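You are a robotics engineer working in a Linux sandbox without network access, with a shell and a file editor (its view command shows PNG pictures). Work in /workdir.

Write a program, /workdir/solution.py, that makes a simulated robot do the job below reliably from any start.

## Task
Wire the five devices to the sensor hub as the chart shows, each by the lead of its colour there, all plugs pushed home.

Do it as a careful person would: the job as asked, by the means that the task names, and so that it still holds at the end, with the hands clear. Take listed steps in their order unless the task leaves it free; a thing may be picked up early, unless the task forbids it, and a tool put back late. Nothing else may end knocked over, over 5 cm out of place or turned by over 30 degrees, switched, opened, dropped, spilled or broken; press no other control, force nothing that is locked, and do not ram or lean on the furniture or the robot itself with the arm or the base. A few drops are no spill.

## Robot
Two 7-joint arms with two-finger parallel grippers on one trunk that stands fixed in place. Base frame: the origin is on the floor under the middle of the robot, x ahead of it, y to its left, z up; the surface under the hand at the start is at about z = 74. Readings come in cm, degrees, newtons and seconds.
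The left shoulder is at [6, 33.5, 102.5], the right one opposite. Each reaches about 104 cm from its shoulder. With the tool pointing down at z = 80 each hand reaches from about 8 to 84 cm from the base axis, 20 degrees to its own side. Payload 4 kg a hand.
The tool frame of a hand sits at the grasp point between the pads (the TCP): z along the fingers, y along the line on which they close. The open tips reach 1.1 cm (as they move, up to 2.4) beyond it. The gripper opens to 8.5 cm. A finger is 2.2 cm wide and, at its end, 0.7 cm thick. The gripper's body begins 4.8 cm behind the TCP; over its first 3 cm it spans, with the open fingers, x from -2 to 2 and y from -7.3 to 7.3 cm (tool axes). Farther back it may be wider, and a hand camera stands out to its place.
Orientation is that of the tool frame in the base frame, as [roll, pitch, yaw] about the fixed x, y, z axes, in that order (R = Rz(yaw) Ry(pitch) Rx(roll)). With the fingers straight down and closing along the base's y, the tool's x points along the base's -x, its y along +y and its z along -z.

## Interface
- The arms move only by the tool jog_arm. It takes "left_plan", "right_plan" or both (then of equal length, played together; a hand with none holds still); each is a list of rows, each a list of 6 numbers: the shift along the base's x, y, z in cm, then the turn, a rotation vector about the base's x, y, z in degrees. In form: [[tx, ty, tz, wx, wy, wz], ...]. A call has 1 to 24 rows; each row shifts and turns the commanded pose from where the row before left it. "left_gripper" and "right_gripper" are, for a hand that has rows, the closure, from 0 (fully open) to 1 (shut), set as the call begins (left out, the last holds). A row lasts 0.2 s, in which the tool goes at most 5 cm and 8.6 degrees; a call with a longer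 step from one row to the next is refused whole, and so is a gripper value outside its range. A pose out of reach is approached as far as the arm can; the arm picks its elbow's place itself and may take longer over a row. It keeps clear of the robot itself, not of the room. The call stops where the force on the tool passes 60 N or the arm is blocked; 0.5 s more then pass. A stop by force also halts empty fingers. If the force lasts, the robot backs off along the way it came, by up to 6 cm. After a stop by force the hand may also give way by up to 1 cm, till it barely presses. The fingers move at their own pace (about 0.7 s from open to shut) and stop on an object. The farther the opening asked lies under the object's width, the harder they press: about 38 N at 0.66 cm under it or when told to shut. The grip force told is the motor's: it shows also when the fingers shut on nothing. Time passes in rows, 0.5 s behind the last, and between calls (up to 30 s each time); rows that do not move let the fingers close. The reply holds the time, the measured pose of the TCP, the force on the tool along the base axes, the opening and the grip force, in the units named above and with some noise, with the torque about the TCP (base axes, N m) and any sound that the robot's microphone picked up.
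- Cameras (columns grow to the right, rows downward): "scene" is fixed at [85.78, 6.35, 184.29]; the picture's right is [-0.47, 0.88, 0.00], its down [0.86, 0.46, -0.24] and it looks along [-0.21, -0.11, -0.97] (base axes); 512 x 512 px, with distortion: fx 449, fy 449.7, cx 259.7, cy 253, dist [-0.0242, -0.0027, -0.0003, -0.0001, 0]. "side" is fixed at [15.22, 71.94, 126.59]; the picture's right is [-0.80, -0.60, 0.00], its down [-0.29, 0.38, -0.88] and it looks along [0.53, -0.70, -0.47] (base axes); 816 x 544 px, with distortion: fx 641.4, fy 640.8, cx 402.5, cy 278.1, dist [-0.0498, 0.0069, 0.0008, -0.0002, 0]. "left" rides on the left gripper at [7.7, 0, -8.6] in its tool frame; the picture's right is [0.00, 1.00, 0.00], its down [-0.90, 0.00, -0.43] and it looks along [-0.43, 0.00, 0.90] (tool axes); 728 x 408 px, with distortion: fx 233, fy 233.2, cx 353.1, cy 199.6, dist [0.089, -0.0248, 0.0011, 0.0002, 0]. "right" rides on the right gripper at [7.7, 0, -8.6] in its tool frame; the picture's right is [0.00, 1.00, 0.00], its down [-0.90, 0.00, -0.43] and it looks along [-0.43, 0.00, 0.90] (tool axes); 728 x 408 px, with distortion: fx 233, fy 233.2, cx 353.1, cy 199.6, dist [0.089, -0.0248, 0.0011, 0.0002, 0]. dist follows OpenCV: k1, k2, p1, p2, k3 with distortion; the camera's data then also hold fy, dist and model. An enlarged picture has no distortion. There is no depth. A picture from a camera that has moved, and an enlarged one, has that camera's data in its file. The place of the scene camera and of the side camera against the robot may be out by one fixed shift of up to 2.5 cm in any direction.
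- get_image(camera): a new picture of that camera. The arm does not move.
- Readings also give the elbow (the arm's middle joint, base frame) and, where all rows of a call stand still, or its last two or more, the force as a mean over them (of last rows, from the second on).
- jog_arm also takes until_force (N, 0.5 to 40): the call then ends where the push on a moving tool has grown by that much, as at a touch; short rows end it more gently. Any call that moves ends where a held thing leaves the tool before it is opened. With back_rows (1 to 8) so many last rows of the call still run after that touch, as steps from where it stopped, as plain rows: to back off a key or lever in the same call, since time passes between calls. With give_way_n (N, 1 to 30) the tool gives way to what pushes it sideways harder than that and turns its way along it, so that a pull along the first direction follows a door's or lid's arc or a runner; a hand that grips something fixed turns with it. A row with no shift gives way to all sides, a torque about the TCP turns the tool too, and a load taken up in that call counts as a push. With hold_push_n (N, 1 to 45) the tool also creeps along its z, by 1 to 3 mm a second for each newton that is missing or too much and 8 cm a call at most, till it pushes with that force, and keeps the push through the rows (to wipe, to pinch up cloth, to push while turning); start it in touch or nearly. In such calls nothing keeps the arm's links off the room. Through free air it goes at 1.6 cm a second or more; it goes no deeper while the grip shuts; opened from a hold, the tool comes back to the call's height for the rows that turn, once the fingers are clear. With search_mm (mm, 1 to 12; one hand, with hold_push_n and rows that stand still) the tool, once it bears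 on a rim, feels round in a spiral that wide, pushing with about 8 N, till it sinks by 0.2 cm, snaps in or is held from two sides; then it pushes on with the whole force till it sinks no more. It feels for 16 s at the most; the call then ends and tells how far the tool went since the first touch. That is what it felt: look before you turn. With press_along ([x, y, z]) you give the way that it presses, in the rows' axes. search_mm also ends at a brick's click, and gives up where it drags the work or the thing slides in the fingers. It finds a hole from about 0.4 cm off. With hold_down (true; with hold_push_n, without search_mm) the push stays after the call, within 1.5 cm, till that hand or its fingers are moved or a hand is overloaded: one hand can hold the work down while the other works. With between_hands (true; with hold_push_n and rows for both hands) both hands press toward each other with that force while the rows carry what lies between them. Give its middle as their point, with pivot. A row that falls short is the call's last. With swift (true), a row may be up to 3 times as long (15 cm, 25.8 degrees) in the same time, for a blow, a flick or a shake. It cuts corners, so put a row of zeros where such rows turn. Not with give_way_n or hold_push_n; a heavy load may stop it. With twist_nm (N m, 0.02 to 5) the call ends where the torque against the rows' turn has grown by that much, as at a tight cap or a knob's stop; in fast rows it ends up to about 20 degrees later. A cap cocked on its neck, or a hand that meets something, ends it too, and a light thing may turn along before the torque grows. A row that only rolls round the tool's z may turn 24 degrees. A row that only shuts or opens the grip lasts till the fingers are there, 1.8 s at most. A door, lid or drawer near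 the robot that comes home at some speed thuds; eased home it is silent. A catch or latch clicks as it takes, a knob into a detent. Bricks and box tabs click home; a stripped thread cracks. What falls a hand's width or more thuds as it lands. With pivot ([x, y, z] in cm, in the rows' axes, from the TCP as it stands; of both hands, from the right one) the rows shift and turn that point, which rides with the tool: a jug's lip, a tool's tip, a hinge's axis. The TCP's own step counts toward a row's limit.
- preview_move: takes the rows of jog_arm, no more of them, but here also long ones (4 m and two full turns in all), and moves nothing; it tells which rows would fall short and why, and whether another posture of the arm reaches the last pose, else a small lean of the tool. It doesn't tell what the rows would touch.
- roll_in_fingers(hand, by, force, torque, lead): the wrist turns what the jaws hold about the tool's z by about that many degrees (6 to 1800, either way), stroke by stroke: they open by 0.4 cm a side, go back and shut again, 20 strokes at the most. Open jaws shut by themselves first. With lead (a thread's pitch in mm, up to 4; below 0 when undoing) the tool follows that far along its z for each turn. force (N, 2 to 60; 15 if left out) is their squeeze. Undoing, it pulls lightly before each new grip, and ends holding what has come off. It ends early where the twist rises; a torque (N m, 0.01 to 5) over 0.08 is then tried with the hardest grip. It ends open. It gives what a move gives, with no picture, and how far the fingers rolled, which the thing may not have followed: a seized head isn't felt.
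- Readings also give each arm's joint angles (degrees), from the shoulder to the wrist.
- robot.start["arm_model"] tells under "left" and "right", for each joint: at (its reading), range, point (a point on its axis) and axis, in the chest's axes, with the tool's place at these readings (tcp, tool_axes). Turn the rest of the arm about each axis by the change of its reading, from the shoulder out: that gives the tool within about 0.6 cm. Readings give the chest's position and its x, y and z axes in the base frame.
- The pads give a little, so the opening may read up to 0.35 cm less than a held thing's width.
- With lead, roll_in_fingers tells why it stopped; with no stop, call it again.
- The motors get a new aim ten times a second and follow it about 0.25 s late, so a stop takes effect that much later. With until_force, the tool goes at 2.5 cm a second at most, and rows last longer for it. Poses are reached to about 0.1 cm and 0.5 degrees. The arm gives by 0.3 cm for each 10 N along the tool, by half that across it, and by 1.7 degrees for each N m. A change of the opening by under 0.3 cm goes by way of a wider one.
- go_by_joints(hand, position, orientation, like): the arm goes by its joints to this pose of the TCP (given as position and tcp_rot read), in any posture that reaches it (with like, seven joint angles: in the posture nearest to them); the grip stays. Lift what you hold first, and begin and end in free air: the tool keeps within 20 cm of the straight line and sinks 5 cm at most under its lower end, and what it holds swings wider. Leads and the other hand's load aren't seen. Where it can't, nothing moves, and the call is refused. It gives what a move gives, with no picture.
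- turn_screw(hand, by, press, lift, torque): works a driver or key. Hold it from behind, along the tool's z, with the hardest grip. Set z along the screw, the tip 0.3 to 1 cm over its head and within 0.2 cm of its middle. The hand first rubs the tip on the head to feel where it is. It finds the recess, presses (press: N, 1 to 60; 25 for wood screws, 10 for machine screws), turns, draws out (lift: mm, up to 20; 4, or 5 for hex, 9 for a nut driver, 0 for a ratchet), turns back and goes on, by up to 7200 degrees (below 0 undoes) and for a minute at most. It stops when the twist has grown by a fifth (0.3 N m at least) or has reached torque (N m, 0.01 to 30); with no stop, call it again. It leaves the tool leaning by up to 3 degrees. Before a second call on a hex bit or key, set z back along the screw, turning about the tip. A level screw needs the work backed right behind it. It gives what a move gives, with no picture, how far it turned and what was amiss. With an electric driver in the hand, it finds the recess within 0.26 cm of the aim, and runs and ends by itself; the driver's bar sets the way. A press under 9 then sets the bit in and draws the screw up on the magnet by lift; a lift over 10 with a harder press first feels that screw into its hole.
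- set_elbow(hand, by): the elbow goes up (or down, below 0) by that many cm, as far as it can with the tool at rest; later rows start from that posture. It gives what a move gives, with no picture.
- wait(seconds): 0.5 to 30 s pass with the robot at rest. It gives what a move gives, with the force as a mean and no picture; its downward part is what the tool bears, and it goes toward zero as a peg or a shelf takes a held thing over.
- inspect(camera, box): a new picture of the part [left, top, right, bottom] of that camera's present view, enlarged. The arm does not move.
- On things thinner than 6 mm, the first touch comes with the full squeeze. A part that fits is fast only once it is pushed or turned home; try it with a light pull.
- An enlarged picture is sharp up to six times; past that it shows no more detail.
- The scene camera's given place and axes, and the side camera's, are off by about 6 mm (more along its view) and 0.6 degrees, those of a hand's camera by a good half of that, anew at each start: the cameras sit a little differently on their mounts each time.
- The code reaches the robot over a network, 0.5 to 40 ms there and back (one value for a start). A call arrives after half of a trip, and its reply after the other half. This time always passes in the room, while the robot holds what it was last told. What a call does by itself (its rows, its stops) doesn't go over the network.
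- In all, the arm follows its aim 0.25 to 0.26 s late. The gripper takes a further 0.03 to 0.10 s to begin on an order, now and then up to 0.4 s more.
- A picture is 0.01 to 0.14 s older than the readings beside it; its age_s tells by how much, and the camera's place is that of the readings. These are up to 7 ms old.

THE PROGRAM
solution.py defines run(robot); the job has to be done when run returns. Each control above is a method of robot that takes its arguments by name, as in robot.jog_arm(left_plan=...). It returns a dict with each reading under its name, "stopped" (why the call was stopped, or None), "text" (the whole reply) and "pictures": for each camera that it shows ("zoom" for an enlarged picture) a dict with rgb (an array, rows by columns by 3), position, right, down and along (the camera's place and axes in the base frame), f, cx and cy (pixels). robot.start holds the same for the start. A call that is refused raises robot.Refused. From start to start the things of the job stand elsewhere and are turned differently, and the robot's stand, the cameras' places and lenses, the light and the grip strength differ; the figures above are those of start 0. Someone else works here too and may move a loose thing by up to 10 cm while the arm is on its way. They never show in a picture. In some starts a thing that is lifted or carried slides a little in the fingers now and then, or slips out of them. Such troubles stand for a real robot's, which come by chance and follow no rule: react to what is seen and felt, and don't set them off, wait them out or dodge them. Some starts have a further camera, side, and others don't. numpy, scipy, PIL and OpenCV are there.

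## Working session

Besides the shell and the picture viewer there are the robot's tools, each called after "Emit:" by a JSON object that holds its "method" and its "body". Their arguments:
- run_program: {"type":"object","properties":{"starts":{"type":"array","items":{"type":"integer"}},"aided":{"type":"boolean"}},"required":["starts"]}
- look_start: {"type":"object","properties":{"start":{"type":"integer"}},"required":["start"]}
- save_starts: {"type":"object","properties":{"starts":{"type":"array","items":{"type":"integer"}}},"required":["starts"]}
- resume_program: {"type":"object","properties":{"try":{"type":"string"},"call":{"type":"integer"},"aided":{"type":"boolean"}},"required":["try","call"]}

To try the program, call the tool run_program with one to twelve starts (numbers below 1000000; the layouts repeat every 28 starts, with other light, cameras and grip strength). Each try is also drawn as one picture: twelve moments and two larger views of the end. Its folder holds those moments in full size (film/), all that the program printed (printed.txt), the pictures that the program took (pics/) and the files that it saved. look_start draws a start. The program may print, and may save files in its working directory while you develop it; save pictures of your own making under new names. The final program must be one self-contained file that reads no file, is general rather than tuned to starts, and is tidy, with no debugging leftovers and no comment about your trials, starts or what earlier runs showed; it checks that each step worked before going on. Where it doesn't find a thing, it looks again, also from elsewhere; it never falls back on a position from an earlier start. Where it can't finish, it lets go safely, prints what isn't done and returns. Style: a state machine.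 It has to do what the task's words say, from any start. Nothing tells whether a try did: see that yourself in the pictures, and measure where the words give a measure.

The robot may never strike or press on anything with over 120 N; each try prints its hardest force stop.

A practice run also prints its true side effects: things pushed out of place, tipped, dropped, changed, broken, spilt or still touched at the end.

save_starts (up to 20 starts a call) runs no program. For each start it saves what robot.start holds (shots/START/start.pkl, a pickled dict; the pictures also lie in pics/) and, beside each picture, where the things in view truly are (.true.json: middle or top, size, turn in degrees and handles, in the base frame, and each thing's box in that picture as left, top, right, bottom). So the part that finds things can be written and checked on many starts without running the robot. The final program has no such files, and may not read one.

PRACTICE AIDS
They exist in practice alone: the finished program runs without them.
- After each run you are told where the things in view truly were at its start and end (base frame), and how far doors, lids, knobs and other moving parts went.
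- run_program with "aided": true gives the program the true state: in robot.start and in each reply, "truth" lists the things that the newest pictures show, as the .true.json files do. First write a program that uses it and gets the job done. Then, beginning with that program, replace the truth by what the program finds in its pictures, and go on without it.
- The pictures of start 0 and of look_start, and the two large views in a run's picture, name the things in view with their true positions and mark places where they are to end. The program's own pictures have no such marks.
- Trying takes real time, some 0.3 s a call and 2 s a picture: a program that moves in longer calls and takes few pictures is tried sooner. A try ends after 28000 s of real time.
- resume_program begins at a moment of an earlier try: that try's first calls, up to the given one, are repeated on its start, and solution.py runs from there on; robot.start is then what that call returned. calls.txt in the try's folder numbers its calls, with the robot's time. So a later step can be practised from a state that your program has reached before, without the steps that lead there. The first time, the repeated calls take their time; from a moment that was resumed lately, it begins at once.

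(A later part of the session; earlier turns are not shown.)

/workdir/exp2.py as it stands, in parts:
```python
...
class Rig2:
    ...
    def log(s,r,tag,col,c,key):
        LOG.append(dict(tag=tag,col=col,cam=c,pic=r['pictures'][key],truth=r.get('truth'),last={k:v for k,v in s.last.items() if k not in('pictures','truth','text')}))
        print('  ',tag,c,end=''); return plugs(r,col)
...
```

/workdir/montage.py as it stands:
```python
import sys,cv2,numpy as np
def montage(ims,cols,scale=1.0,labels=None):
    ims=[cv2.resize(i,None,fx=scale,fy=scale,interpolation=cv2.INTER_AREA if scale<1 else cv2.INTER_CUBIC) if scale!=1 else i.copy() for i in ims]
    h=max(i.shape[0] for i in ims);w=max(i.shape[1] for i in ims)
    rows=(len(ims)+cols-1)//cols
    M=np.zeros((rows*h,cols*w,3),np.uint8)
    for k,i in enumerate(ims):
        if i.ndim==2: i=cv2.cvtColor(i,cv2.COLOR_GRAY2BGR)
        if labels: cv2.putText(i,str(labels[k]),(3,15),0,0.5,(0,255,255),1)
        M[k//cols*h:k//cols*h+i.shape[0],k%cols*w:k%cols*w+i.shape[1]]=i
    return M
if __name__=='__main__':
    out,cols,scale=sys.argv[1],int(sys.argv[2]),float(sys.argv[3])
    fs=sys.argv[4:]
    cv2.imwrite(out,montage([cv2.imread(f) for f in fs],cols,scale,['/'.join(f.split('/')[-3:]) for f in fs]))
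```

View /workdir/runs/010_start0/film.png

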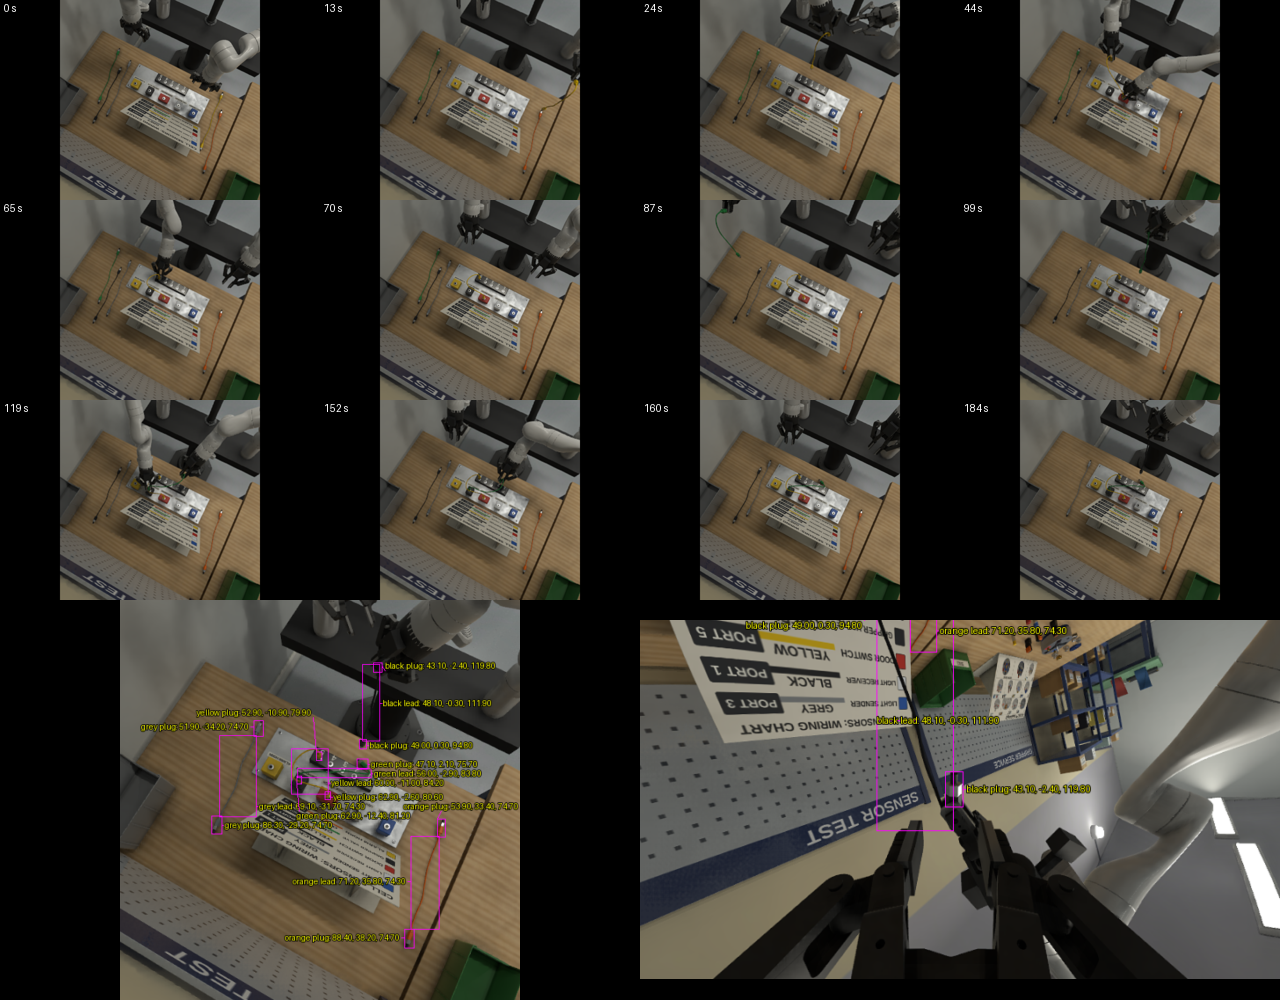

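```bash
cd /workdir && cut -c1-260 runs/010_start0/printed.txt | head -150
```

```text
===== yellow
jog 2.0 (2s) ('r', [40.94, -21.68, 122.29], 8.54, [10, -50, 141], 151, 0) []
   find scene   truth [([43.1, 29.3, 74.7], 90, -165.0), ([77.8, 31.1, 74.7], 90, -155.0)] [[[75.2, 31.0, 74.7], [45.7, 29.4, 74.7]]]
jog 4.0 (1s) ('l', [41.25, 29.35, 85.53], 6.06, [23, 40, 140], 148, 0) []
   lying left   truth [([43.1, 29.3, 74.7], 90, -165.0), ([77.8, 31.1, 74.7], 90, -155.0)] [[[75.2, 31.0, 74.7], [45.7, 29.4, 74.7]]]
jog 4.9 (1s) ('l', [41.62, 29.21, 78.52], 3.22, [29, 40, 137], 140, 1) []
jog 6.0 (1s) ('l', [41.46, 29.24, 76.46], 3.22, [31, 39, 136], 137, 0) []
jog 7.2 (1s) ('l', [41.46, 29.24, 76.47], 1.73, [31, 39, 136], 137, 0) []
jog 8.9 (3s) ('l', [49.46, 29.31, 98.63], 1.73, [22, 40, 140], 157, -1) []
   collar left   truth [([71.6, 32.0, 74.8], 89, 1.0), ([51.1, 29.4, 96.9], 90, -100.0)] [[[69.0, 31.7, 74.8], [53.7, 29.5, 96.9]]]
jog 13.1 (8s) ('l', [47.46, 29.36, 120.81], 1.73, [-3, 32, 144], 175, -1) []
jog 17.0 (8s) ('l', [41.34, -1.29, 118.81], 1.73, [4, 41, 144], 151, 0) []
jog 18.6 (3s) ('r', [43.4, -5.28, 128.04], 4.5, [26, -38, 139], 162, 0) []
   offer right   truth [([47.3, -5.6, 94.9], 4, -27.0), ([43.2, -2.5, 119.8], 25, -50.0)] [[[44.3, -2.4, 122.1], [44.3, -2.4, 122.1]]]
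   offset from expected [ 0.06  0.01 -0.04]
jog 19.8 (3s) ('r', [43.83, -3.69, 124.07], 3.05, [26, -39, 139], 160, 0) []
jog 20.9 (2s) ('r', [43.8, -3.01, 122.26], 3.05, [27, -39, 138], 160, 0) []
   cage right   truth [([48.6, -5.5, 94.8], 1, -25.0), ([43.2, -2.5, 119.8], 25, -50.0)] [[[44.3, -2.5, 122.1], [44.3, -2.5, 122.1]]]
   cage left   truth [([48.7, -5.5, 94.8], 1, -25.0), ([43.2, -2.5, 119.8], 25, -50.0)] [[[44.3, -2.5, 122.1], [44.3, -2.5, 122.1]]]
   err [-0.    0.05 -0.02]
jog 22.0 (2s) ('r', [43.78, -2.99, 122.27], 1.53, [27, -39, 138], 160, 0) []
   held right   truth [([49.0, -5.4, 94.8], 1, -24.0), ([43.2, -2.5, 119.8], 25, -50.0)] [[[44.3, -2.5, 122.1], [44.3, -2.5, 122.1]]]
   err [ 0.    0.01 -0.03]
   both side   truth [([49.0, -5.4, 94.8], 1, -24.0), ([43.2, -2.5, 119.8], 25, -50.0)] [[[44.3, -2.5, 122.1], [44.3, -2.5, 122.1]]]
jog 23.0 (1s) ('l', [41.38, -1.23, 118.84], 3.56, [4, 42, 144], 151, 0) []
jog 24.2 (3s) ('l', [35.12, 6.01, 121.7], 3.56, [-3, 52, 139], 154, 0) []
jog 25.8 (5s) ('l', [39.94, 5.35, 103.39], 3.56, [7, 36, 145], 172, 0) []
jog 28.4 (5s) ('l', [43.68, 1.9, 96.01], 6.55, [17, 32, 143], 136, 0) []
   hang left   truth [([49.0, -5.4, 94.8], 1, -24.0), ([43.2, -2.5, 119.7], 25, -50.0)] [[[44.3, -2.5, 122.1], [44.3, -2.5, 122.1]]]
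   hang right   truth [([49.0, -5.4, 94.8], 1, -24.0), ([43.2, -2.5, 119.7], 25, -50.0)] [[[44.3, -2.5, 122.1], [44.3, -2.5, 122.1]]]
   hang left   truth [([49.0, -5.4, 94.8], 1, -24.0), ([43.2, -2.5, 119.7], 25, -50.0)] [[[44.3, -2.5, 122.1], [44.3, -2.5, 122.1]]]
   offset from expected [ 0.04 -2.89  0.7 ]
jog 31.5 (4s) ('l', [48.42, -5.05, 96.91], 5.06, [30, 33, 137], 116, 1) []
   cage left   truth [([49.0, -5.4, 94.8], 1, -24.0), ([43.2, -2.5, 119.7], 25, -50.0)] [[[44.3, -2.5, 122.1], [44.3, -2.5, 122.1]]]
   cage right   truth [([49.0, -5.4, 94.8], 1, -24.0), ([43.2, -2.5, 119.7], 25, -50.0)] [[[44.3, -2.5, 122.1], [44.3, -2.5, 122.1]]]
   err [ 0.09  0.09 -0.05]
jog 32.8 (2s) ('l', [48.43, -5.06, 96.98], 1.68, [30, 33, 137], 117, 0) []
   held left   truth [([48.9, -5.5, 94.8], 1, -23.0), ([43.2, -2.5, 119.7], 25, -50.0)] [[[44.3, -2.5, 122.1], [44.3, -2.5, 122.1]]]
   err [ 0.16 -0.06 -0.01]
jog 34.4 (4s) ('l', [48.94, 7.5, 100.21], 1.68, [22, 41, 141], 125, 0) ('r', [47.94, -12.4, 105.35], 1.48, [15, -45, 142], 146, -1) []
jog 35.9 (3s) ('l', [60.8, -1.26, 98.08], 1.68, [35, 36, 133], 134, -1) ('r', [49.79, -17.57, 97.38], 1.48, [16, -43, 142], 135, 0) []
jog 37.5 (4s) ('l', [62.51, -2.14, 87.27], 1.68, [40, 35, 128], 120, -1) []
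   held left   truth [([63.0, -2.5, 85.1], 1, -18.0), ([50.4, -17.3, 94.8], 1, -66.0)] [[[63.1, -2.5, 87.7], [50.4, -17.3, 97.4]]]
   tip [2.42 0.   4.37] theta 36.8
jog 38.6 (2s) ('l', [62.42, -2.18, 84.33], 1.68, [41, 34, 126], 109, -1) []
jog 39.6 (2s) ('l', [62.48, -2.14, 84.34], 1.68, [41, 34, 126], 108, 0) []
   over left   truth [([63.1, -2.5, 82.2], 1, -18.0), ([50.4, -17.3, 94.8], 1, -65.0)] [[[63.0, -2.5, 84.8], [50.4, -17.3, 97.4]]]
jog 44.1 (8s) ('l', [62.34, -2.13, 83.2], 1.56, [42, 34, 125], 104, 1) ['the left tool went since the first touch: [-0.16, 0.03, -0.76]', 'stopped in row 4 (left hand): it sank and bears again, or is held from two sides; the commanded pose is now the measured 
   depth [-0.02 -0.03 -0.84]
jog 46.3 (4s) ('l', [62.26, -2.13, 82.76], 1.56, [42, 34, 125], 102, 21) ['heard: snap']
   depth [-0.04 -0.04 -1.27]
jog 47.7 (2s) ('l', [62.24, -2.13, 82.76], 2.48, [42, 34, 125], 102, 0) []
jog 48.8 (1s) ('l', [59.29, -0.04, 86.34], 2.48, [39, 37, 128], 106, 0) []
   SHORT left [59.2 -0.  87.5]
   seated left   truth [([62.9, -2.6, 80.6], 2, -4.0), ([50.4, -17.3, 94.8], 1, -65.0)] [[[63.0, -2.7, 83.2], [50.4, -17.2, 97.4]]]
jog 50.2 (2s) ('l', [55.17, 2.8, 99.71], 2.48, [30, 41, 136], 126, 0) []
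jog 52.0 (3s) ('l', [46.89, 23.46, 104.26], 2.48, [16, 51, 139], 130, -1) []
jog 53.5 (2s) ('r', [49.19, -11.04, 94.22], 1.48, [19, -32, 143], 89, 0) []
   half side   truth [([62.9, -2.6, 80.6], 2, -4.0), ([49.9, -10.9, 91.7], 0, -80.0)] [[[63.0, -2.7, 83.2], [49.9, -10.9, 94.3]]]
jog 54.9 (3s) ('r', [52.06, -11.02, 86.09], 1.48, [27, -29, 139], 58, 1) []
   held right   truth [([62.9, -2.6, 80.6], 2, -4.0), ([52.8, -10.9, 83.5], 0, -80.0)] [[[63.0, -2.6, 83.2], [52.8, -10.9, 86.1]]]
   tip [2.49 0.   4.84] theta 35.1
jog 56.0 (2s) ('r', [52.3, -11.09, 84.03], 1.48, [29, -28, 137], 52, 0) []
jog 57.0 (2s) ('r', [52.25, -11.0, 84.03], 1.48, [29, -28, 137], 52, 1) []
   over right   truth [([62.9, -2.6, 80.6], 2, -4.0), ([52.9, -10.9, 81.5], 0, -80.0)] [[[63.0, -2.6, 83.2], [53.0, -10.9, 84.1]]]
jog 64.8 (13s) ('r', [52.11, -11.01, 82.42], 1.48, [31, -27, 136], 46, 0) ['the right tool went since the first touch: [-0.09, 0.03, -0.51]', 'heard: snap', 'stopped in row 4 (right hand): it sank and bears again, or is held from two sides; the commanded pose 
   depth [-0.02 -0.   -1.26]
jog 65.7 (1s) ('r', [52.1, -11.01, 82.41], 2.47, [31, -27, 136], 46, 1) []
jog 66.9 (1s) ('r', [48.71, -11.61, 87.27], 2.47, [25, -28, 140], 55, 0) []
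   seated right   truth [([52.9, -10.9, 79.9], 1, -80.0), ([62.9, -2.6, 80.6], 2, -4.0)] [[[63.0, -2.6, 83.2], [52.8, -10.9, 82.5]]]
jog 68.5 (1s) ('r', [43.7, -12.36, 100.03], 2.47, [10, -35, 144], 108, 0) []
jog 70.1 (1s) ('l', [43.96, 16.6, 102.19], 2.48, [17, 46, 141], 124, 0) ('r', [43.91, -21.38, 102.22], 2.47, [8, -42, 144], 152, 0) []
===== green
jog 71.8 (1s) ('l', [40.83, 16.48, 122.13], 2.48, [15, 48, 141], 140, 0) []
   find scene   truth [([47.8, -45.4, 74.7], 90, -155.0), ([81.9, -38.4, 74.7], 90, -155.0)] [[[79.4, -38.9, 74.7], [50.4, -44.8, 74.7]]]
jog 74.4 (1s) ('r', [46.36, -45.89, 99.89], 2.47, [16, -49, 140], 119, 0) []
jog 77.7 (2s) ('r', [46.35, -45.66, 85.39], 5.95, [24, -44, 139], 18, 0) []
   lying right   truth [([47.8, -45.4, 74.7], 90, -155.0), ([81.9, -38.4, 74.7], 90, -155.0)] [[[79.4, -38.9, 74.7], [50.4, -44.8, 74.7]]]
jog 78.7 (1s) ('r', [46.02, -45.78, 78.5], 3.17, [28, -46, 135], 16, 0) []
jog 79.7 (1s) ('r', [46.23, -45.74, 76.53], 3.17, [30, -46, 135], 15, 0) []
jog 80.6 (1s) ('r', [46.24, -45.74, 76.55], 1.69, [30, -46, 135], 15, 0) []
jog 82.3 (3s) ('r', [54.12, -44.14, 98.53], 1.69, [24, -42, 140], 18, 0) []
   collar right   truth [([75.5, -38.1, 74.8], 89, 10.0), ([55.7, -43.8, 96.7], 90, -146.0)] [[[73.0, -38.6, 74.8], [58.3, -43.2, 96.7]]]
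jog 86.5 (5s) ('r', [52.11, -45.77, 120.93], 1.69, [4, -32, 144], 34, 0) []
jog 91.3 (7s) ('r', [41.38, -3.77, 118.92], 1.69, [-5, -29, 143], 96, 0) []
jog 93.2 (2s) ('l', [43.66, 0.24, 128.04], 4.49, [28, 33, 138], 158, 1) []
   offer left   truth [([49.5, 0.3, 95.0], 2, 5.0), ([43.2, -2.5, 119.9], 26, 50.0)] [[[49.2, 0.6, 108.2], [44.3, -2.5, 122.2]]]
   offset from expected [0.06 0.01 0.06]
jog 94.4 (1s) ('l', [43.64, -1.07, 124.14], 3.0, [29, 35, 138], 156, 0) []
jog 95.5 (1s) ('l', [43.7, -2.08, 122.59], 3.0, [29, 35, 137], 154, 0) []
   cage left   truth [([49.4, 0.2, 94.9], 2, 4.0), ([43.2, -2.5, 119.9], 26, 50.0)] [[[49.1, 0.5, 108.7], [44.3, -2.5, 122.2]]]
   cage right   truth [([49.4, 0.2, 94.9], 2, 4.0), ([43.2, -2.5, 119.9], 26, 50.0)] [[[49.1, 0.5, 108.7], [44.3, -2.5, 122.2]]]
   err [0.06 0.16 0.14]
jog 96.8 (2s) ('l', [43.75, -2.0, 122.57], 1.51, [29, 35, 138], 154, 0) []
   held left   truth [([48.8, 0.1, 94.9], 3, 4.0), ([43.1, -2.5, 119.9], 26, 49.0)] [[[48.8, 0.4, 108.6], [44.2, -2.5, 122.3]]]
   err [ 0.13 -0.01  0.15]
   both side   truth [([48.8, 0.2, 94.9], 2, 4.0), ([43.1, -2.5, 119.9], 26, 49.0)] [[[48.8, 0.4, 108.6], [44.2, -2.5, 122.3]]]
jog 97.8 (2s) ('r', [41.35, -3.83, 118.95], 3.57, [-5, -29, 143], 96, 0) []
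jog 99.0 (2s) ('r', [35.25, -11.18, 121.6], 3.57, [-13, -26, 139], 82, -1) []
jog 102.1 (5s) ('r', [33.85, -12.49, 112.54], 3.57, [-18, -26, 136], 136, 0) []
jog 105.1 (7s) ('r', [39.67, -10.29, 103.28], 3.57, [6, -41, 144], 176, 1) []
jog 107.1 (3s) ('r', [43.82, -6.78, 96.19], 6.54, [15, -35, 144], 161, 0) []
   hang right   truth [([49.1, -0.1, 94.9], 2, 4.0), ([43.1, -2.6, 119.9], 26, 49.0)] [[[48.9, 0.2, 108.6], [44.2, -2.6, 122.3]]]
   hang left   truth [([49.1, -0.1, 94.9], 2, 4.0), ([43.1, -2.6, 119.9], 26, 49.0)] [[[48.9, 0.2, 108.6], [44.2, -2.6, 122.3]]]
   hang right   truth [([49.1, -0.1, 94.9], 2, 4.0), ([43.1, -2.6, 119.9], 26, 49.0)] [[[48.9, 0.2, 108.6], [44.2, -2.6, 122.3]]]
   offset from expected [0.14 2.41 0.8 ]
jog 110.2 (3s) ('r', [48.52, -0.6, 96.99], 5.04, [23, -34, 141], 134, 0) []
   cage right   truth [([49.1, -0.1, 94.9], 2, 4.0), ([43.1, -2.6, 119.9], 26, 49.0)] [[[48.9, 0.2, 108.6], [44.2, -2.6, 122.3]]]
   cage left   truth [([49.1, -0.1, 94.9], 2, 4.0), ([43.1, -2.6, 119.9], 26, 49.0)] [[[48.9, 0.2, 108.6], [44.2, -2.6, 122.3]]]
   err [-0.02  0.02  0.  ]
jog 111.5 (3s) ('r', [48.53, -0.63, 96.99], 1.53, [23, -34, 141], 134, 0) []
   held right   truth [([49.1, -0.1, 94.9], 1, 9.0), ([43.1, -2.6, 119.9], 26, 49.0)] [[[48.7, 0.3, 108.6], [44.2, -2.6, 122.3]]]
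   err [-0.03  0.05  0.01]
jog 113.3 (5s) ('l', [47.76, 7.38, 105.13], 1.51, [17, 42, 142], 137, 0) ('r', [48.85, -12.57, 100.31], 1.5, [15, -41, 143], 148, 0) []
jog 115.2 (5s) ('l', [50.13, 2.39, 97.36], 1.53, [24, 34, 141], 109, 0) ('r', [60.94, -13.27, 98.53], 1.5, [28, -46, 136], 156, 0) []
jog 116.7 (4s) ('r', [62.44, -12.8, 87.51], 1.5, [33, -41, 134], 139, -1) []
   held right   truth [([63.1, -12.4, 85.4], 1, 5.0), ([50.8, 2.0, 94.7], 1, 64.0)] [[[54.3, 3.5, 99.2], [50.9, 2.2, 97.8]]]
   tip [2.18 0.   4.47] theta 34.9
jog 118.7 (6s) ('r', [62.33, -13.2, 84.86], 1.5, [34, -39, 134], 127, 1) []
jog 119.6 (3s) ('r', [62.45, -12.97, 84.87], 1.5, [34, -39, 133], 127, 0) []
   over right   truth [([63.1, -12.5, 82.8], 1, 4.0), ([50.8, 2.1, 94.7], 1, 64.0)] [[[53.4, 3.2, 99.2], [50.9, 2.2, 97.8]]]
jog 126.2 (18s) ('r', [62.19, -12.79, 83.71], 1.51, [35, -38, 133], 109, 1) ['the right tool went since the first touch: [-0.28, 0.22, -0.79]', 'stopped in row 4 (right hand): it sank and bears again, or is held from two sides; the commanded pose is now the me
   depth [-0.06  0.03 -0.9 ]
jog 128.4 (7s) ('r', [62.19, -12.83, 83.34], 1.51, [35, -39, 132], 104, 20) ['heard: snap']
   depth [-0.01  0.01 -1.26]
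jog 129.7 (4s) ('r', [62.18, -12.83, 83.35], 2.48, [35, -39, 132], 104, 1) []
jog 130.9 (2s) ('r', [59.2, -14.72, 87.09], 2.48, [32, -44, 134], 126, -1) []
   SHORT right [ 59.2 -14.7  88.2]
   seated right   truth [([62.9, -12.4, 81.2], 2, 4.0), ([50.8, 2.1, 94.7], 1, 64.0)] [[[53.5, 3.0, 99.0], [50.8, 2.2, 97.8]]]
jog 132.3 (2s) ('r', [55.34, -17.19, 100.73], 2.48, [23, -51, 137], 153, 0) []
jog 133.6 (2s) ('r', [46.8, -28.54, 104.36], 2.48, [11, -50, 140], 145, 0) []
jog 136.7 (7s) ('l', [49.3, 2.05, 94.26], 1.53, [41, 35, 126], 77, 0) []
   half side   truth [([62.9, -12.4, 81.2], 2, 4.0), ([50.1, 1.9, 91.6], 1, 79.0)] [[[53.3, 3.5, 95.7], [50.0, 2.2, 95.2]]]
jog 137.5 (1s) ('l', [49.3, 2.06, 94.26], 1.53, [41, 35, 126], 77, -1) ['left hand out of reach, approached as far as the arm can: row 1 (row 1: joint 1 at its end (1 is at the shoulder); short by 2.8 cm and 0.0 degrees)']
   SHORT left [52.2  1.8 86.2]
   held left   truth [([62.9, -12.4, 81.2], 2, 4.0), ([50.1, 1.9, 91.6], 1, 79.0)] [[[53.3, 3.5, 95.7], [50.0, 2.2, 95.2]]]
   tip [2.37 0.   5.01] theta 32.6
jog 138.5 (2s) ('l', [49.84, 2.11, 93.16], 1.53, [39, 34, 128], 77, 0) ['left hand out of reach, approached as far as the arm can: row 2 (row 2: joint 1 at its end (1 is at the shoulder); short by 1.4 cm and 0.0 degrees)']
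   SHORT left [52.3  1.8 84.1]
jog 139.4 (2s) ('l', [50.51, 2.26, 91.07], 1.53, [41, 35, 125], 76, 0) ['left hand out of reach, approached as far as the arm can: row 2 (row 2: joint 1 at its end (1 is at the shoulder); short by 0.7 cm and 0.0 degrees)']
   SHORT left [52.3  1.8 84.1]
   over left   truth [([62.9, -12.4, 81.2], 2, 4.0), ([51.2, 2.1, 88.4], 1, 80.0)] [[[55.4, 4.1, 92.6], [51.3, 2.5, 92.5]]]
jog 152.0 (17s) ('l', [50.56, 2.27, 90.42], 1.52, [42, 35, 125], 75, -1) ['left hand out of reach, approached as far as the arm can: row 3, 4 (row 3: joint 1 at its end (1 is at the shoulder); short by 0.0 cm and 0.0 degrees)']
   depth [-1.55  0.37  6.65]
jog 152.9 (3s) ('l', [50.6, 2.42, 89.77], 1.52, [42, 35, 124], 75, 0) ['left hand out of reach, approached as far as the arm can: row 2 (row 2: joint 1 at its end (1 is at the shoulder); short by 0.0 cm and 0.0 degrees)']
   depth [-1.52  0.52  6.  ]
jog 154.0 (3s) ('l', [50.61, 2.42, 89.78], 2.45, [42, 35, 124], 75, 0) []
jog 155.2 (2s) ('l', [47.28, 3.04, 94.75], 2.45, [40, 35, 128], 78, 0) []
   seated left   truth [([47.1, 2.1, 75.7], 61, -35.0), ([62.9, -12.4, 81.2], 2, 4.0)] [[[49.9, 5.5, 78.3], [48.2, 4.1, 77.0]]]
jog 156.4 (1s) ('l', [42.94, 3.76, 107.33], 2.45, [34, 37, 134], 87, 0) []
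```

```bash
cd /workdir && python3 -c "
import pickle,numpy as np
np.set_printoptions(precision=2,suppress=True,linewidth=200)
s=pickle.load(open('shots/0/start.pkl','rb'))
for h in ('left','right'):
    m=s['arm_model'][h]
    for k,v in m.items(): print(h,k,np.array(v).tolist())
L=pickle.load(open('runs/010_start0/log.pkl','rb'))
for e in L:
    l=e['last']; print(e['col'],e['tag'],e['cam'],np.round(l['left_joint angles']).astype(int),np.round(l['right_joint angles']).astype(int))
for k in range(28):
    s=pickle.load(open('shots/%d/start.pkl'%k,'rb')); print(k,s['chest position'],s['left_joint angles'],s['right_joint angles'], s['left_position'], s['right_position'])
"; python3 montage.py v/a.png 2 1 runs/010_start0/pics/072_side.png runs/010_start0/pics/073_zoom.png runs/010_start0/pics/057_side.png runs/010_start0/pics/023_side.png
```

```text
left at [1.9, 33.48, -36.83, 75.1, 19.78, 77.74, 141.75]
left range [[-175.0, 175.0], [-126.0, 126.0], [-175.0, 175.0], [2.0, 145.0], [-175.0, 175.0], [-117.0, 117.0], [-175.0, 175.0]]
left point [[6.0, 33.0, -12.84], [6.02, 33.54, 0.0], [17.64, 33.79, 17.55], [28.9, 32.9, 35.31], [44.56, 19.79, 31.09], [52.68, 13.37, 28.85], [52.67, 13.36, 12.1]]
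left axis [[0.0, 0.0, -1.0], [0.0332, 0.9995, 0.0], [0.5513, -0.0183, 0.8341], [0.5263, 0.7834, -0.3307], [0.7674, -0.6051, -0.2122], [0.6192, 0.7853, 0.0], [0.0001, 0.0, -1.0]]
left slides [False, False, False, False, False, False, False]
left tcp [52.67, 13.36, -2.1]
left tool_axes [[-1.0, 0.0002, -0.0001], [0.0002, 1.0, -0.0001], [0.0001, 0.0, -1.0]]
right at [-37.56, 33.84, -78.67, 85.08, 33.14, 87.78, 139.68]
right range [[-175.0, 175.0], [-126.0, 126.0], [-175.0, 175.0], [2.0, 145.0], [-175.0, 175.0], [-117.0, 117.0], [-175.0, 175.0]]
right point [[6.0, -33.0, -12.84], [5.67, -33.43, 0.0], [14.57, -41.07, 17.47], [23.52, -47.8, 35.3], [39.08, -33.92, 34.86], [47.14, -27.06, 34.46], [47.14, -27.04, 17.71]]
right axis [[0.0, 0.0, 1.0], [0.6097, 0.7927, 0.0], [-0.4414, 0.3395, -0.8306], [-0.5258, 0.6522, 0.546], [-0.7623, -0.6461, 0.0377], [-0.6466, 0.7628, -0.0003], [-0.001, -0.0004, 1.0]]
right slides [False, False, False, False, False, False, False]
right tcp [47.16, -27.03, 3.51]
right tool_axes [[-1.0, 0.0007, -0.001], [0.0006, 1.0, 0.0004], [0.001, 0.0004, -1.0]]
yellow find scene [  2  34 -37  75  20  78 142] [ -72   24 -125   87   33   85  151]
yellow lying left [-20  27 -35 119  23  41 148] [ -72   24 -125   87   33   85  151]
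yellow collar left [-22  25 -39  92  17  69 157] [ -72   24 -125   87   33   85  151]
yellow offer right [ 74 -12  32 132  18 -15 151] [-10  30 -84  47  24 104 162]
yellow cage right [ 74 -12  32 132  19 -15 151] [-14  32 -85  60  24  92 160]
yellow cage left [ 74 -12  32 132  19 -15 151] [-14  32 -85  60  24  92 160]
yellow held right [ 74 -12  32 132  19 -15 151] [-14  32 -85  60  24  92 160]
yellow both side [ 74 -12  32 132  19 -15 151] [-14  32 -85  60  24  92 160]
yellow hang left [176 -16 133 124  49  15 136] [-14  32 -85  60  24  92 160]
yellow hang right [176 -16 133 124  49  15 136] [-14  32 -85  60  24  92 160]
yellow hang left [176 -16 133 124  49  15 136] [-14  32 -85  60  24  92 160]
yellow cage left [176 -35 113 110  74  37 116] [-14  32 -85  60  24  92 160]
yellow cage right [176 -35 113 110  74  37 116] [-14  32 -85  60  24  92 160]
yellow held left [176 -35 113 110  74  38 117] [-14  32 -85  60  24  92 160]
yellow held left [175 -54 122  97  87  36 120] [-40  20 -69 124  56  21 134]
yellow over left [176 -57 123 100 100  35 108] [-40  20 -69 124  56  21 134]
yellow seated left [171 -53 120 107  99  36 106] [-40  20 -69 124  56  21 134]
yellow half side [117 -29  74 115  48  59 130] [  9  19 -34 122  72  28  89]
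yellow held right [117 -29  74 115  48  59 130] [ 15  31 -25 124 106  26  58]
yellow over right [117 -29  74 115  48  59 130] [ 14  35 -26 124 112  29  52]
yellow seated right [117 -29  74 115  48  59 130] [ 15  27 -27 129 106  28  55]
green find scene [119 -25  53  88  37  88 140] [-67  13 -96 118  28  42 152]
green lying right [119 -25  53  88  37  88 140] [-30  31 -18 106  14  45  18]
green collar right [119 -25  53  88  37  88 140] [-26  30 -21  80  10  72  18]
green offer left [176 -33  94  45  29 104 158] [ -22  -16  -32  132 -106   44   96]
green cage left [172 -34  92  58  29  94 154] [ -22  -16  -32  132 -106   44   96]
green cage right [172 -34  92  58  29  94 154] [ -22  -16  -32  132 -106   44   96]
green held left [172 -34  92  58  30  94 154] [ -22  -16  -32  133 -106   44   96]
green both side [172 -34  92  58  30  94 154] [ -22  -16  -32  133 -106   44   96]
green hang right [172 -34  92  58  29  94 154] [160 -13 125 128  30  11 161]
green hang left [172 -34  92  58  29  94 154] [160 -13 125 128  30  11 161]
green hang right [172 -34  92  58  29  94 154] [161 -13 125 128  30  11 161]
green cage right [172 -34  92  58  29  94 154] [171 -24 124 116  56  23 134]
green cage left [172 -34  92  58  29  94 154] [171 -24 124 116  56  23 134]
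green held right [172 -34  92  58  29  94 154] [171 -24 124 116  56  23 134]
green held right [172 -27 119 114  69  35 109] [160 -43 133 108  72  16 139]
green over right [172 -27 119 114  69  35 109] [164 -43 140 110  84  11 127]
green seated right [172 -27 119 114  69  35 109] [154 -42 128 115  86  17 126]
green half side [175 -57  89 114  94  84  77] [102 -26  72 116  40  53 145]
green held left [175 -57  89 114  94  84  77] [102 -26  72 116  40  53 145]
green over left [175 -58  95 115  97  78  76] [102 -26  72 116  40  53 145]
green seated left [174 -54  88 116  89  82  78] [102 -26  72 116  40  53 145]
black find scene [138 -37  49  87  52 102 127] [109 -21  72 120  38  47 140]
black lying right [138 -37  49  87  52 101 126] [139 -55 116  89  52  69 154]
black collar right [138 -37  49  87  52 101 126] [152 -54 115  56  47  93 166]
black offer left [176 -36  85  46  36 106 154] [ 73 -19  37 134  39 -13 138]
black cage left [172 -39  84  59  37  96 150] [ 73 -19  37 135  39 -13 138]
black cage right [172 -39  84  59  37  96 150] [ 73 -19  37 135  39 -13 138]
black held left [172 -38  84  59  37  96 150] [ 73 -19  37 134  39 -13 138]
black both side [172 -38  84  59  37  96 150] [ 73 -19  37 134  39 -13 138]
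0 [-0.0, -0.01, 102.47] [1.9, 33.5, -36.8, 75.1, 19.8, 77.7, 141.8] [-37.6, 33.8, -78.7, 85.1, 33.1, 87.8, 139.7] [52.66, 13.33, 100.39] [47.15, -27.03, 105.98]
1 [-0.0, 0.01, 102.48] [6.3, 32.7, -29.6, 75.4, 16.0, 75.9, 144.3] [36.4, 34.7, 76.0, 93.0, -34.2, 79.6, -136.3] [52.81, 12.79, 99.63] [48.94, -40.23, 99.75]
2 [0.01, -0.01, 102.49] [-5.0, 19.0, -21.9, 86.4, 7.2, 76.0, 162.5] [-31.3, 21.1, -72.5, 86.3, 20.2, 87.2, 138.9] [48.28, 24.91, 103.85] [41.24, -20.31, 109.68]
3 [0.0, 0.01, 102.48] [15.0, 20.6, -22.9, 75.1, 7.9, 85.8, 142.9] [-40.2, 35.7, -82.0, 87.8, 35.3, 87.1, 138.0] [44.8, 10.28, 108.79] [46.64, -27.91, 104.85]
4 [0.01, 0.02, 102.49] [2.7, 14.2, -26.3, 88.4, 6.3, 78.9, 150.5] [-26.9, 17.4, -63.2, 85.6, 15.5, 86.4, 143.8] [42.56, 17.37, 106.4] [41.33, -20.17, 110.09]
5 [0.0, -0.01, 102.48] [-8.3, 26.7, -35.6, 86.5, 16.0, 72.0, 150.7] [-39.7, 40.1, -83.1, 92.8, 40.1, 83.4, 133.1] [50.1, 21.09, 99.74] [46.8, -27.64, 100.97]
6 [0.0, 0.0, 102.48] [-3.7, 17.4, -39.2, 83.2, 10.9, 83.3, 144.6] [-11.1, 17.5, -46.2, 87.5, 12.7, 80.3, 144.1] [43.17, 15.82, 108.3] [42.6, -17.32, 106.71]
7 [0.02, 0.0, 102.49] [-0.7, 32.6, -37.4, 78.3, 19.8, 75.6, 142.8] [-10.6, 16.7, -45.7, 83.9, 12.0, 84.4, 144.9] [52.24, 14.95, 99.57] [42.58, -17.34, 109.03]
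8 [0.01, 0.02, 102.47] [5.5, 21.1, -33.6, 81.9, 11.6, 80.5, 140.7] [-30.3, 28.0, -63.8, 83.8, 25.0, 83.6, 146.5] [44.38, 12.03, 105.87] [47.89, -25.67, 105.77]
9 [-0.0, 0.02, 102.48] [-31.0, 26.6, -80.5, 84.9, 26.2, 90.3, 131.8] [-26.6, 31.9, -65.7, 83.0, 29.0, 83.5, 141.0] [41.64, 19.51, 109.87] [49.03, -23.46, 104.32]
10 [-0.0, 0.02, 102.49] [18.2, 22.6, -22.1, 72.1, 8.3, 86.9, 140.8] [-33.9, 33.9, -75.6, 83.9, 32.7, 87.1, 139.2] [45.23, 8.24, 108.88] [47.91, -25.68, 105.56]
11 [0.01, 0.0, 102.48] [6.0, 17.1, -28.4, 79.4, 8.1, 85.5, 146.0] [-30.0, 28.5, -65.7, 81.1, 25.9, 86.6, 145.5] [43.7, 14.24, 109.46] [48.11, -25.3, 107.24]
12 [0.0, -0.0, 102.47] [-15.3, 37.9, -61.9, 80.0, 33.2, 81.6, 133.8] [27.3, 30.6, 56.4, 82.8, -25.5, 80.1, -150.3] [51.41, 17.67, 100.82] [53.01, -38.51, 101.84]
13 [0.0, 0.0, 102.49] [-3.4, 18.3, -40.2, 82.7, 11.8, 83.2, 143.2] [-20.7, 31.4, -56.1, 86.4, 26.4, 76.3, 142.2] [43.4, 15.21, 108.0] [49.62, -22.12, 100.57]
14 [-0.01, -0.01, 102.49] [2.0, 22.1, -37.9, 85.5, 13.7, 77.1, 139.1] [-18.1, 18.9, -56.6, 84.2, 15.7, 85.2, 141.6] [44.23, 12.57, 103.79] [42.38, -17.86, 109.12]
15 [-0.01, 0.01, 102.48] [-6.1, 22.3, -30.0, 79.9, 11.1, 80.7, 156.1] [7.0, 19.4, -30.8, 77.9, 9.8, 85.3, 142.9] [49.65, 22.09, 105.61] [44.24, -12.5, 108.88]
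16 [-0.0, 0.02, 102.49] [-8.3, 30.2, -43.1, 80.7, 20.7, 77.1, 144.6] [-22.6, 31.7, -58.3, 87.1, 27.4, 76.5, 141.7] [51.14, 18.4, 101.32] [49.38, -22.65, 100.58]
17 [0.01, 0.0, 102.48] [1.5, 32.2, -36.3, 74.0, 18.7, 79.6, 143.1] [-34.2, 34.1, -71.5, 90.8, 32.8, 79.0, 139.3] [52.51, 13.99, 101.84] [47.61, -26.18, 101.11]
18 [0.01, -0.01, 102.49] [-6.9, 31.3, -41.9, 82.0, 21.1, 74.7, 143.7] [-24.7, 31.0, -54.8, 81.2, 25.3, 80.6, 149.7] [51.35, 17.79, 99.64] [51.52, -26.4, 103.03]
19 [-0.02, -0.0, 102.48] [-1.1, 27.7, -32.8, 76.1, 14.8, 80.4, 148.9] [-3.7, 19.3, -41.5, 84.1, 12.7, 81.4, 141.9] [51.48, 17.44, 103.91] [43.53, -14.84, 106.85]
20 [-0.0, 0.02, 102.49] [12.0, 19.7, -25.7, 74.1, 8.4, 88.0, 143.3] [-37.7, 31.3, -76.7, 82.6, 30.4, 89.4, 142.7] [44.56, 11.36, 110.23] [46.95, -27.37, 107.83]
21 [0.0, -0.0, 102.47] [-0.4, 22.0, -42.7, 80.1, 14.8, 83.5, 138.2] [-41.6, 39.2, -71.9, 82.3, 37.1, 84.7, 150.5] [44.24, 12.42, 107.32] [51.94, -35.15, 102.09]
22 [-0.03, 0.02, 102.48] [-6.5, 29.1, -38.9, 81.5, 18.4, 75.8, 146.6] [-26.4, 30.4, -61.1, 86.8, 26.9, 78.6, 143.3] [51.05, 18.59, 100.96] [48.72, -24.1, 102.24]
23 [-0.0, 0.0, 102.48] [-0.7, 13.5, -30.3, 84.1, 6.8, 84.2, 150.5] [-16.2, 31.4, -53.4, 82.2, 25.2, 78.9, 142.1] [42.43, 17.74, 109.44] [50.4, -20.3, 101.92]
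24 [0.0, 0.01, 102.48] [0.1, 30.2, -33.5, 78.0, 16.6, 76.7, 146.2] [-24.7, 31.8, -59.5, 89.0, 28.1, 75.2, 141.7] [51.93, 15.98, 101.03] [48.99, -23.54, 99.88]
25 [-0.0, -0.0, 102.47] [8.9, 20.3, -27.4, 85.4, 9.5, 76.6, 142.9] [-25.3, 31.8, -61.2, 87.6, 28.3, 77.4, 141.5] [44.3, 12.38, 103.88] [49.02, -23.5, 101.01]
26 [0.0, 0.0, 102.48] [-16.5, 15.0, -49.3, 85.0, 11.4, 85.2, 147.2] [-2.8, 19.8, -41.1, 84.0, 13.0, 81.0, 141.3] [41.8, 19.15, 109.79] [43.64, -14.44, 106.5]
27 [0.0, -0.01, 102.48] [-25.6, 23.2, -52.2, 83.4, 18.3, 82.3, 153.1] [-9.3, 17.1, -45.3, 82.6, 12.1, 85.2, 144.3] [47.72, 26.01, 106.38] [42.79, -16.81, 109.41]
```

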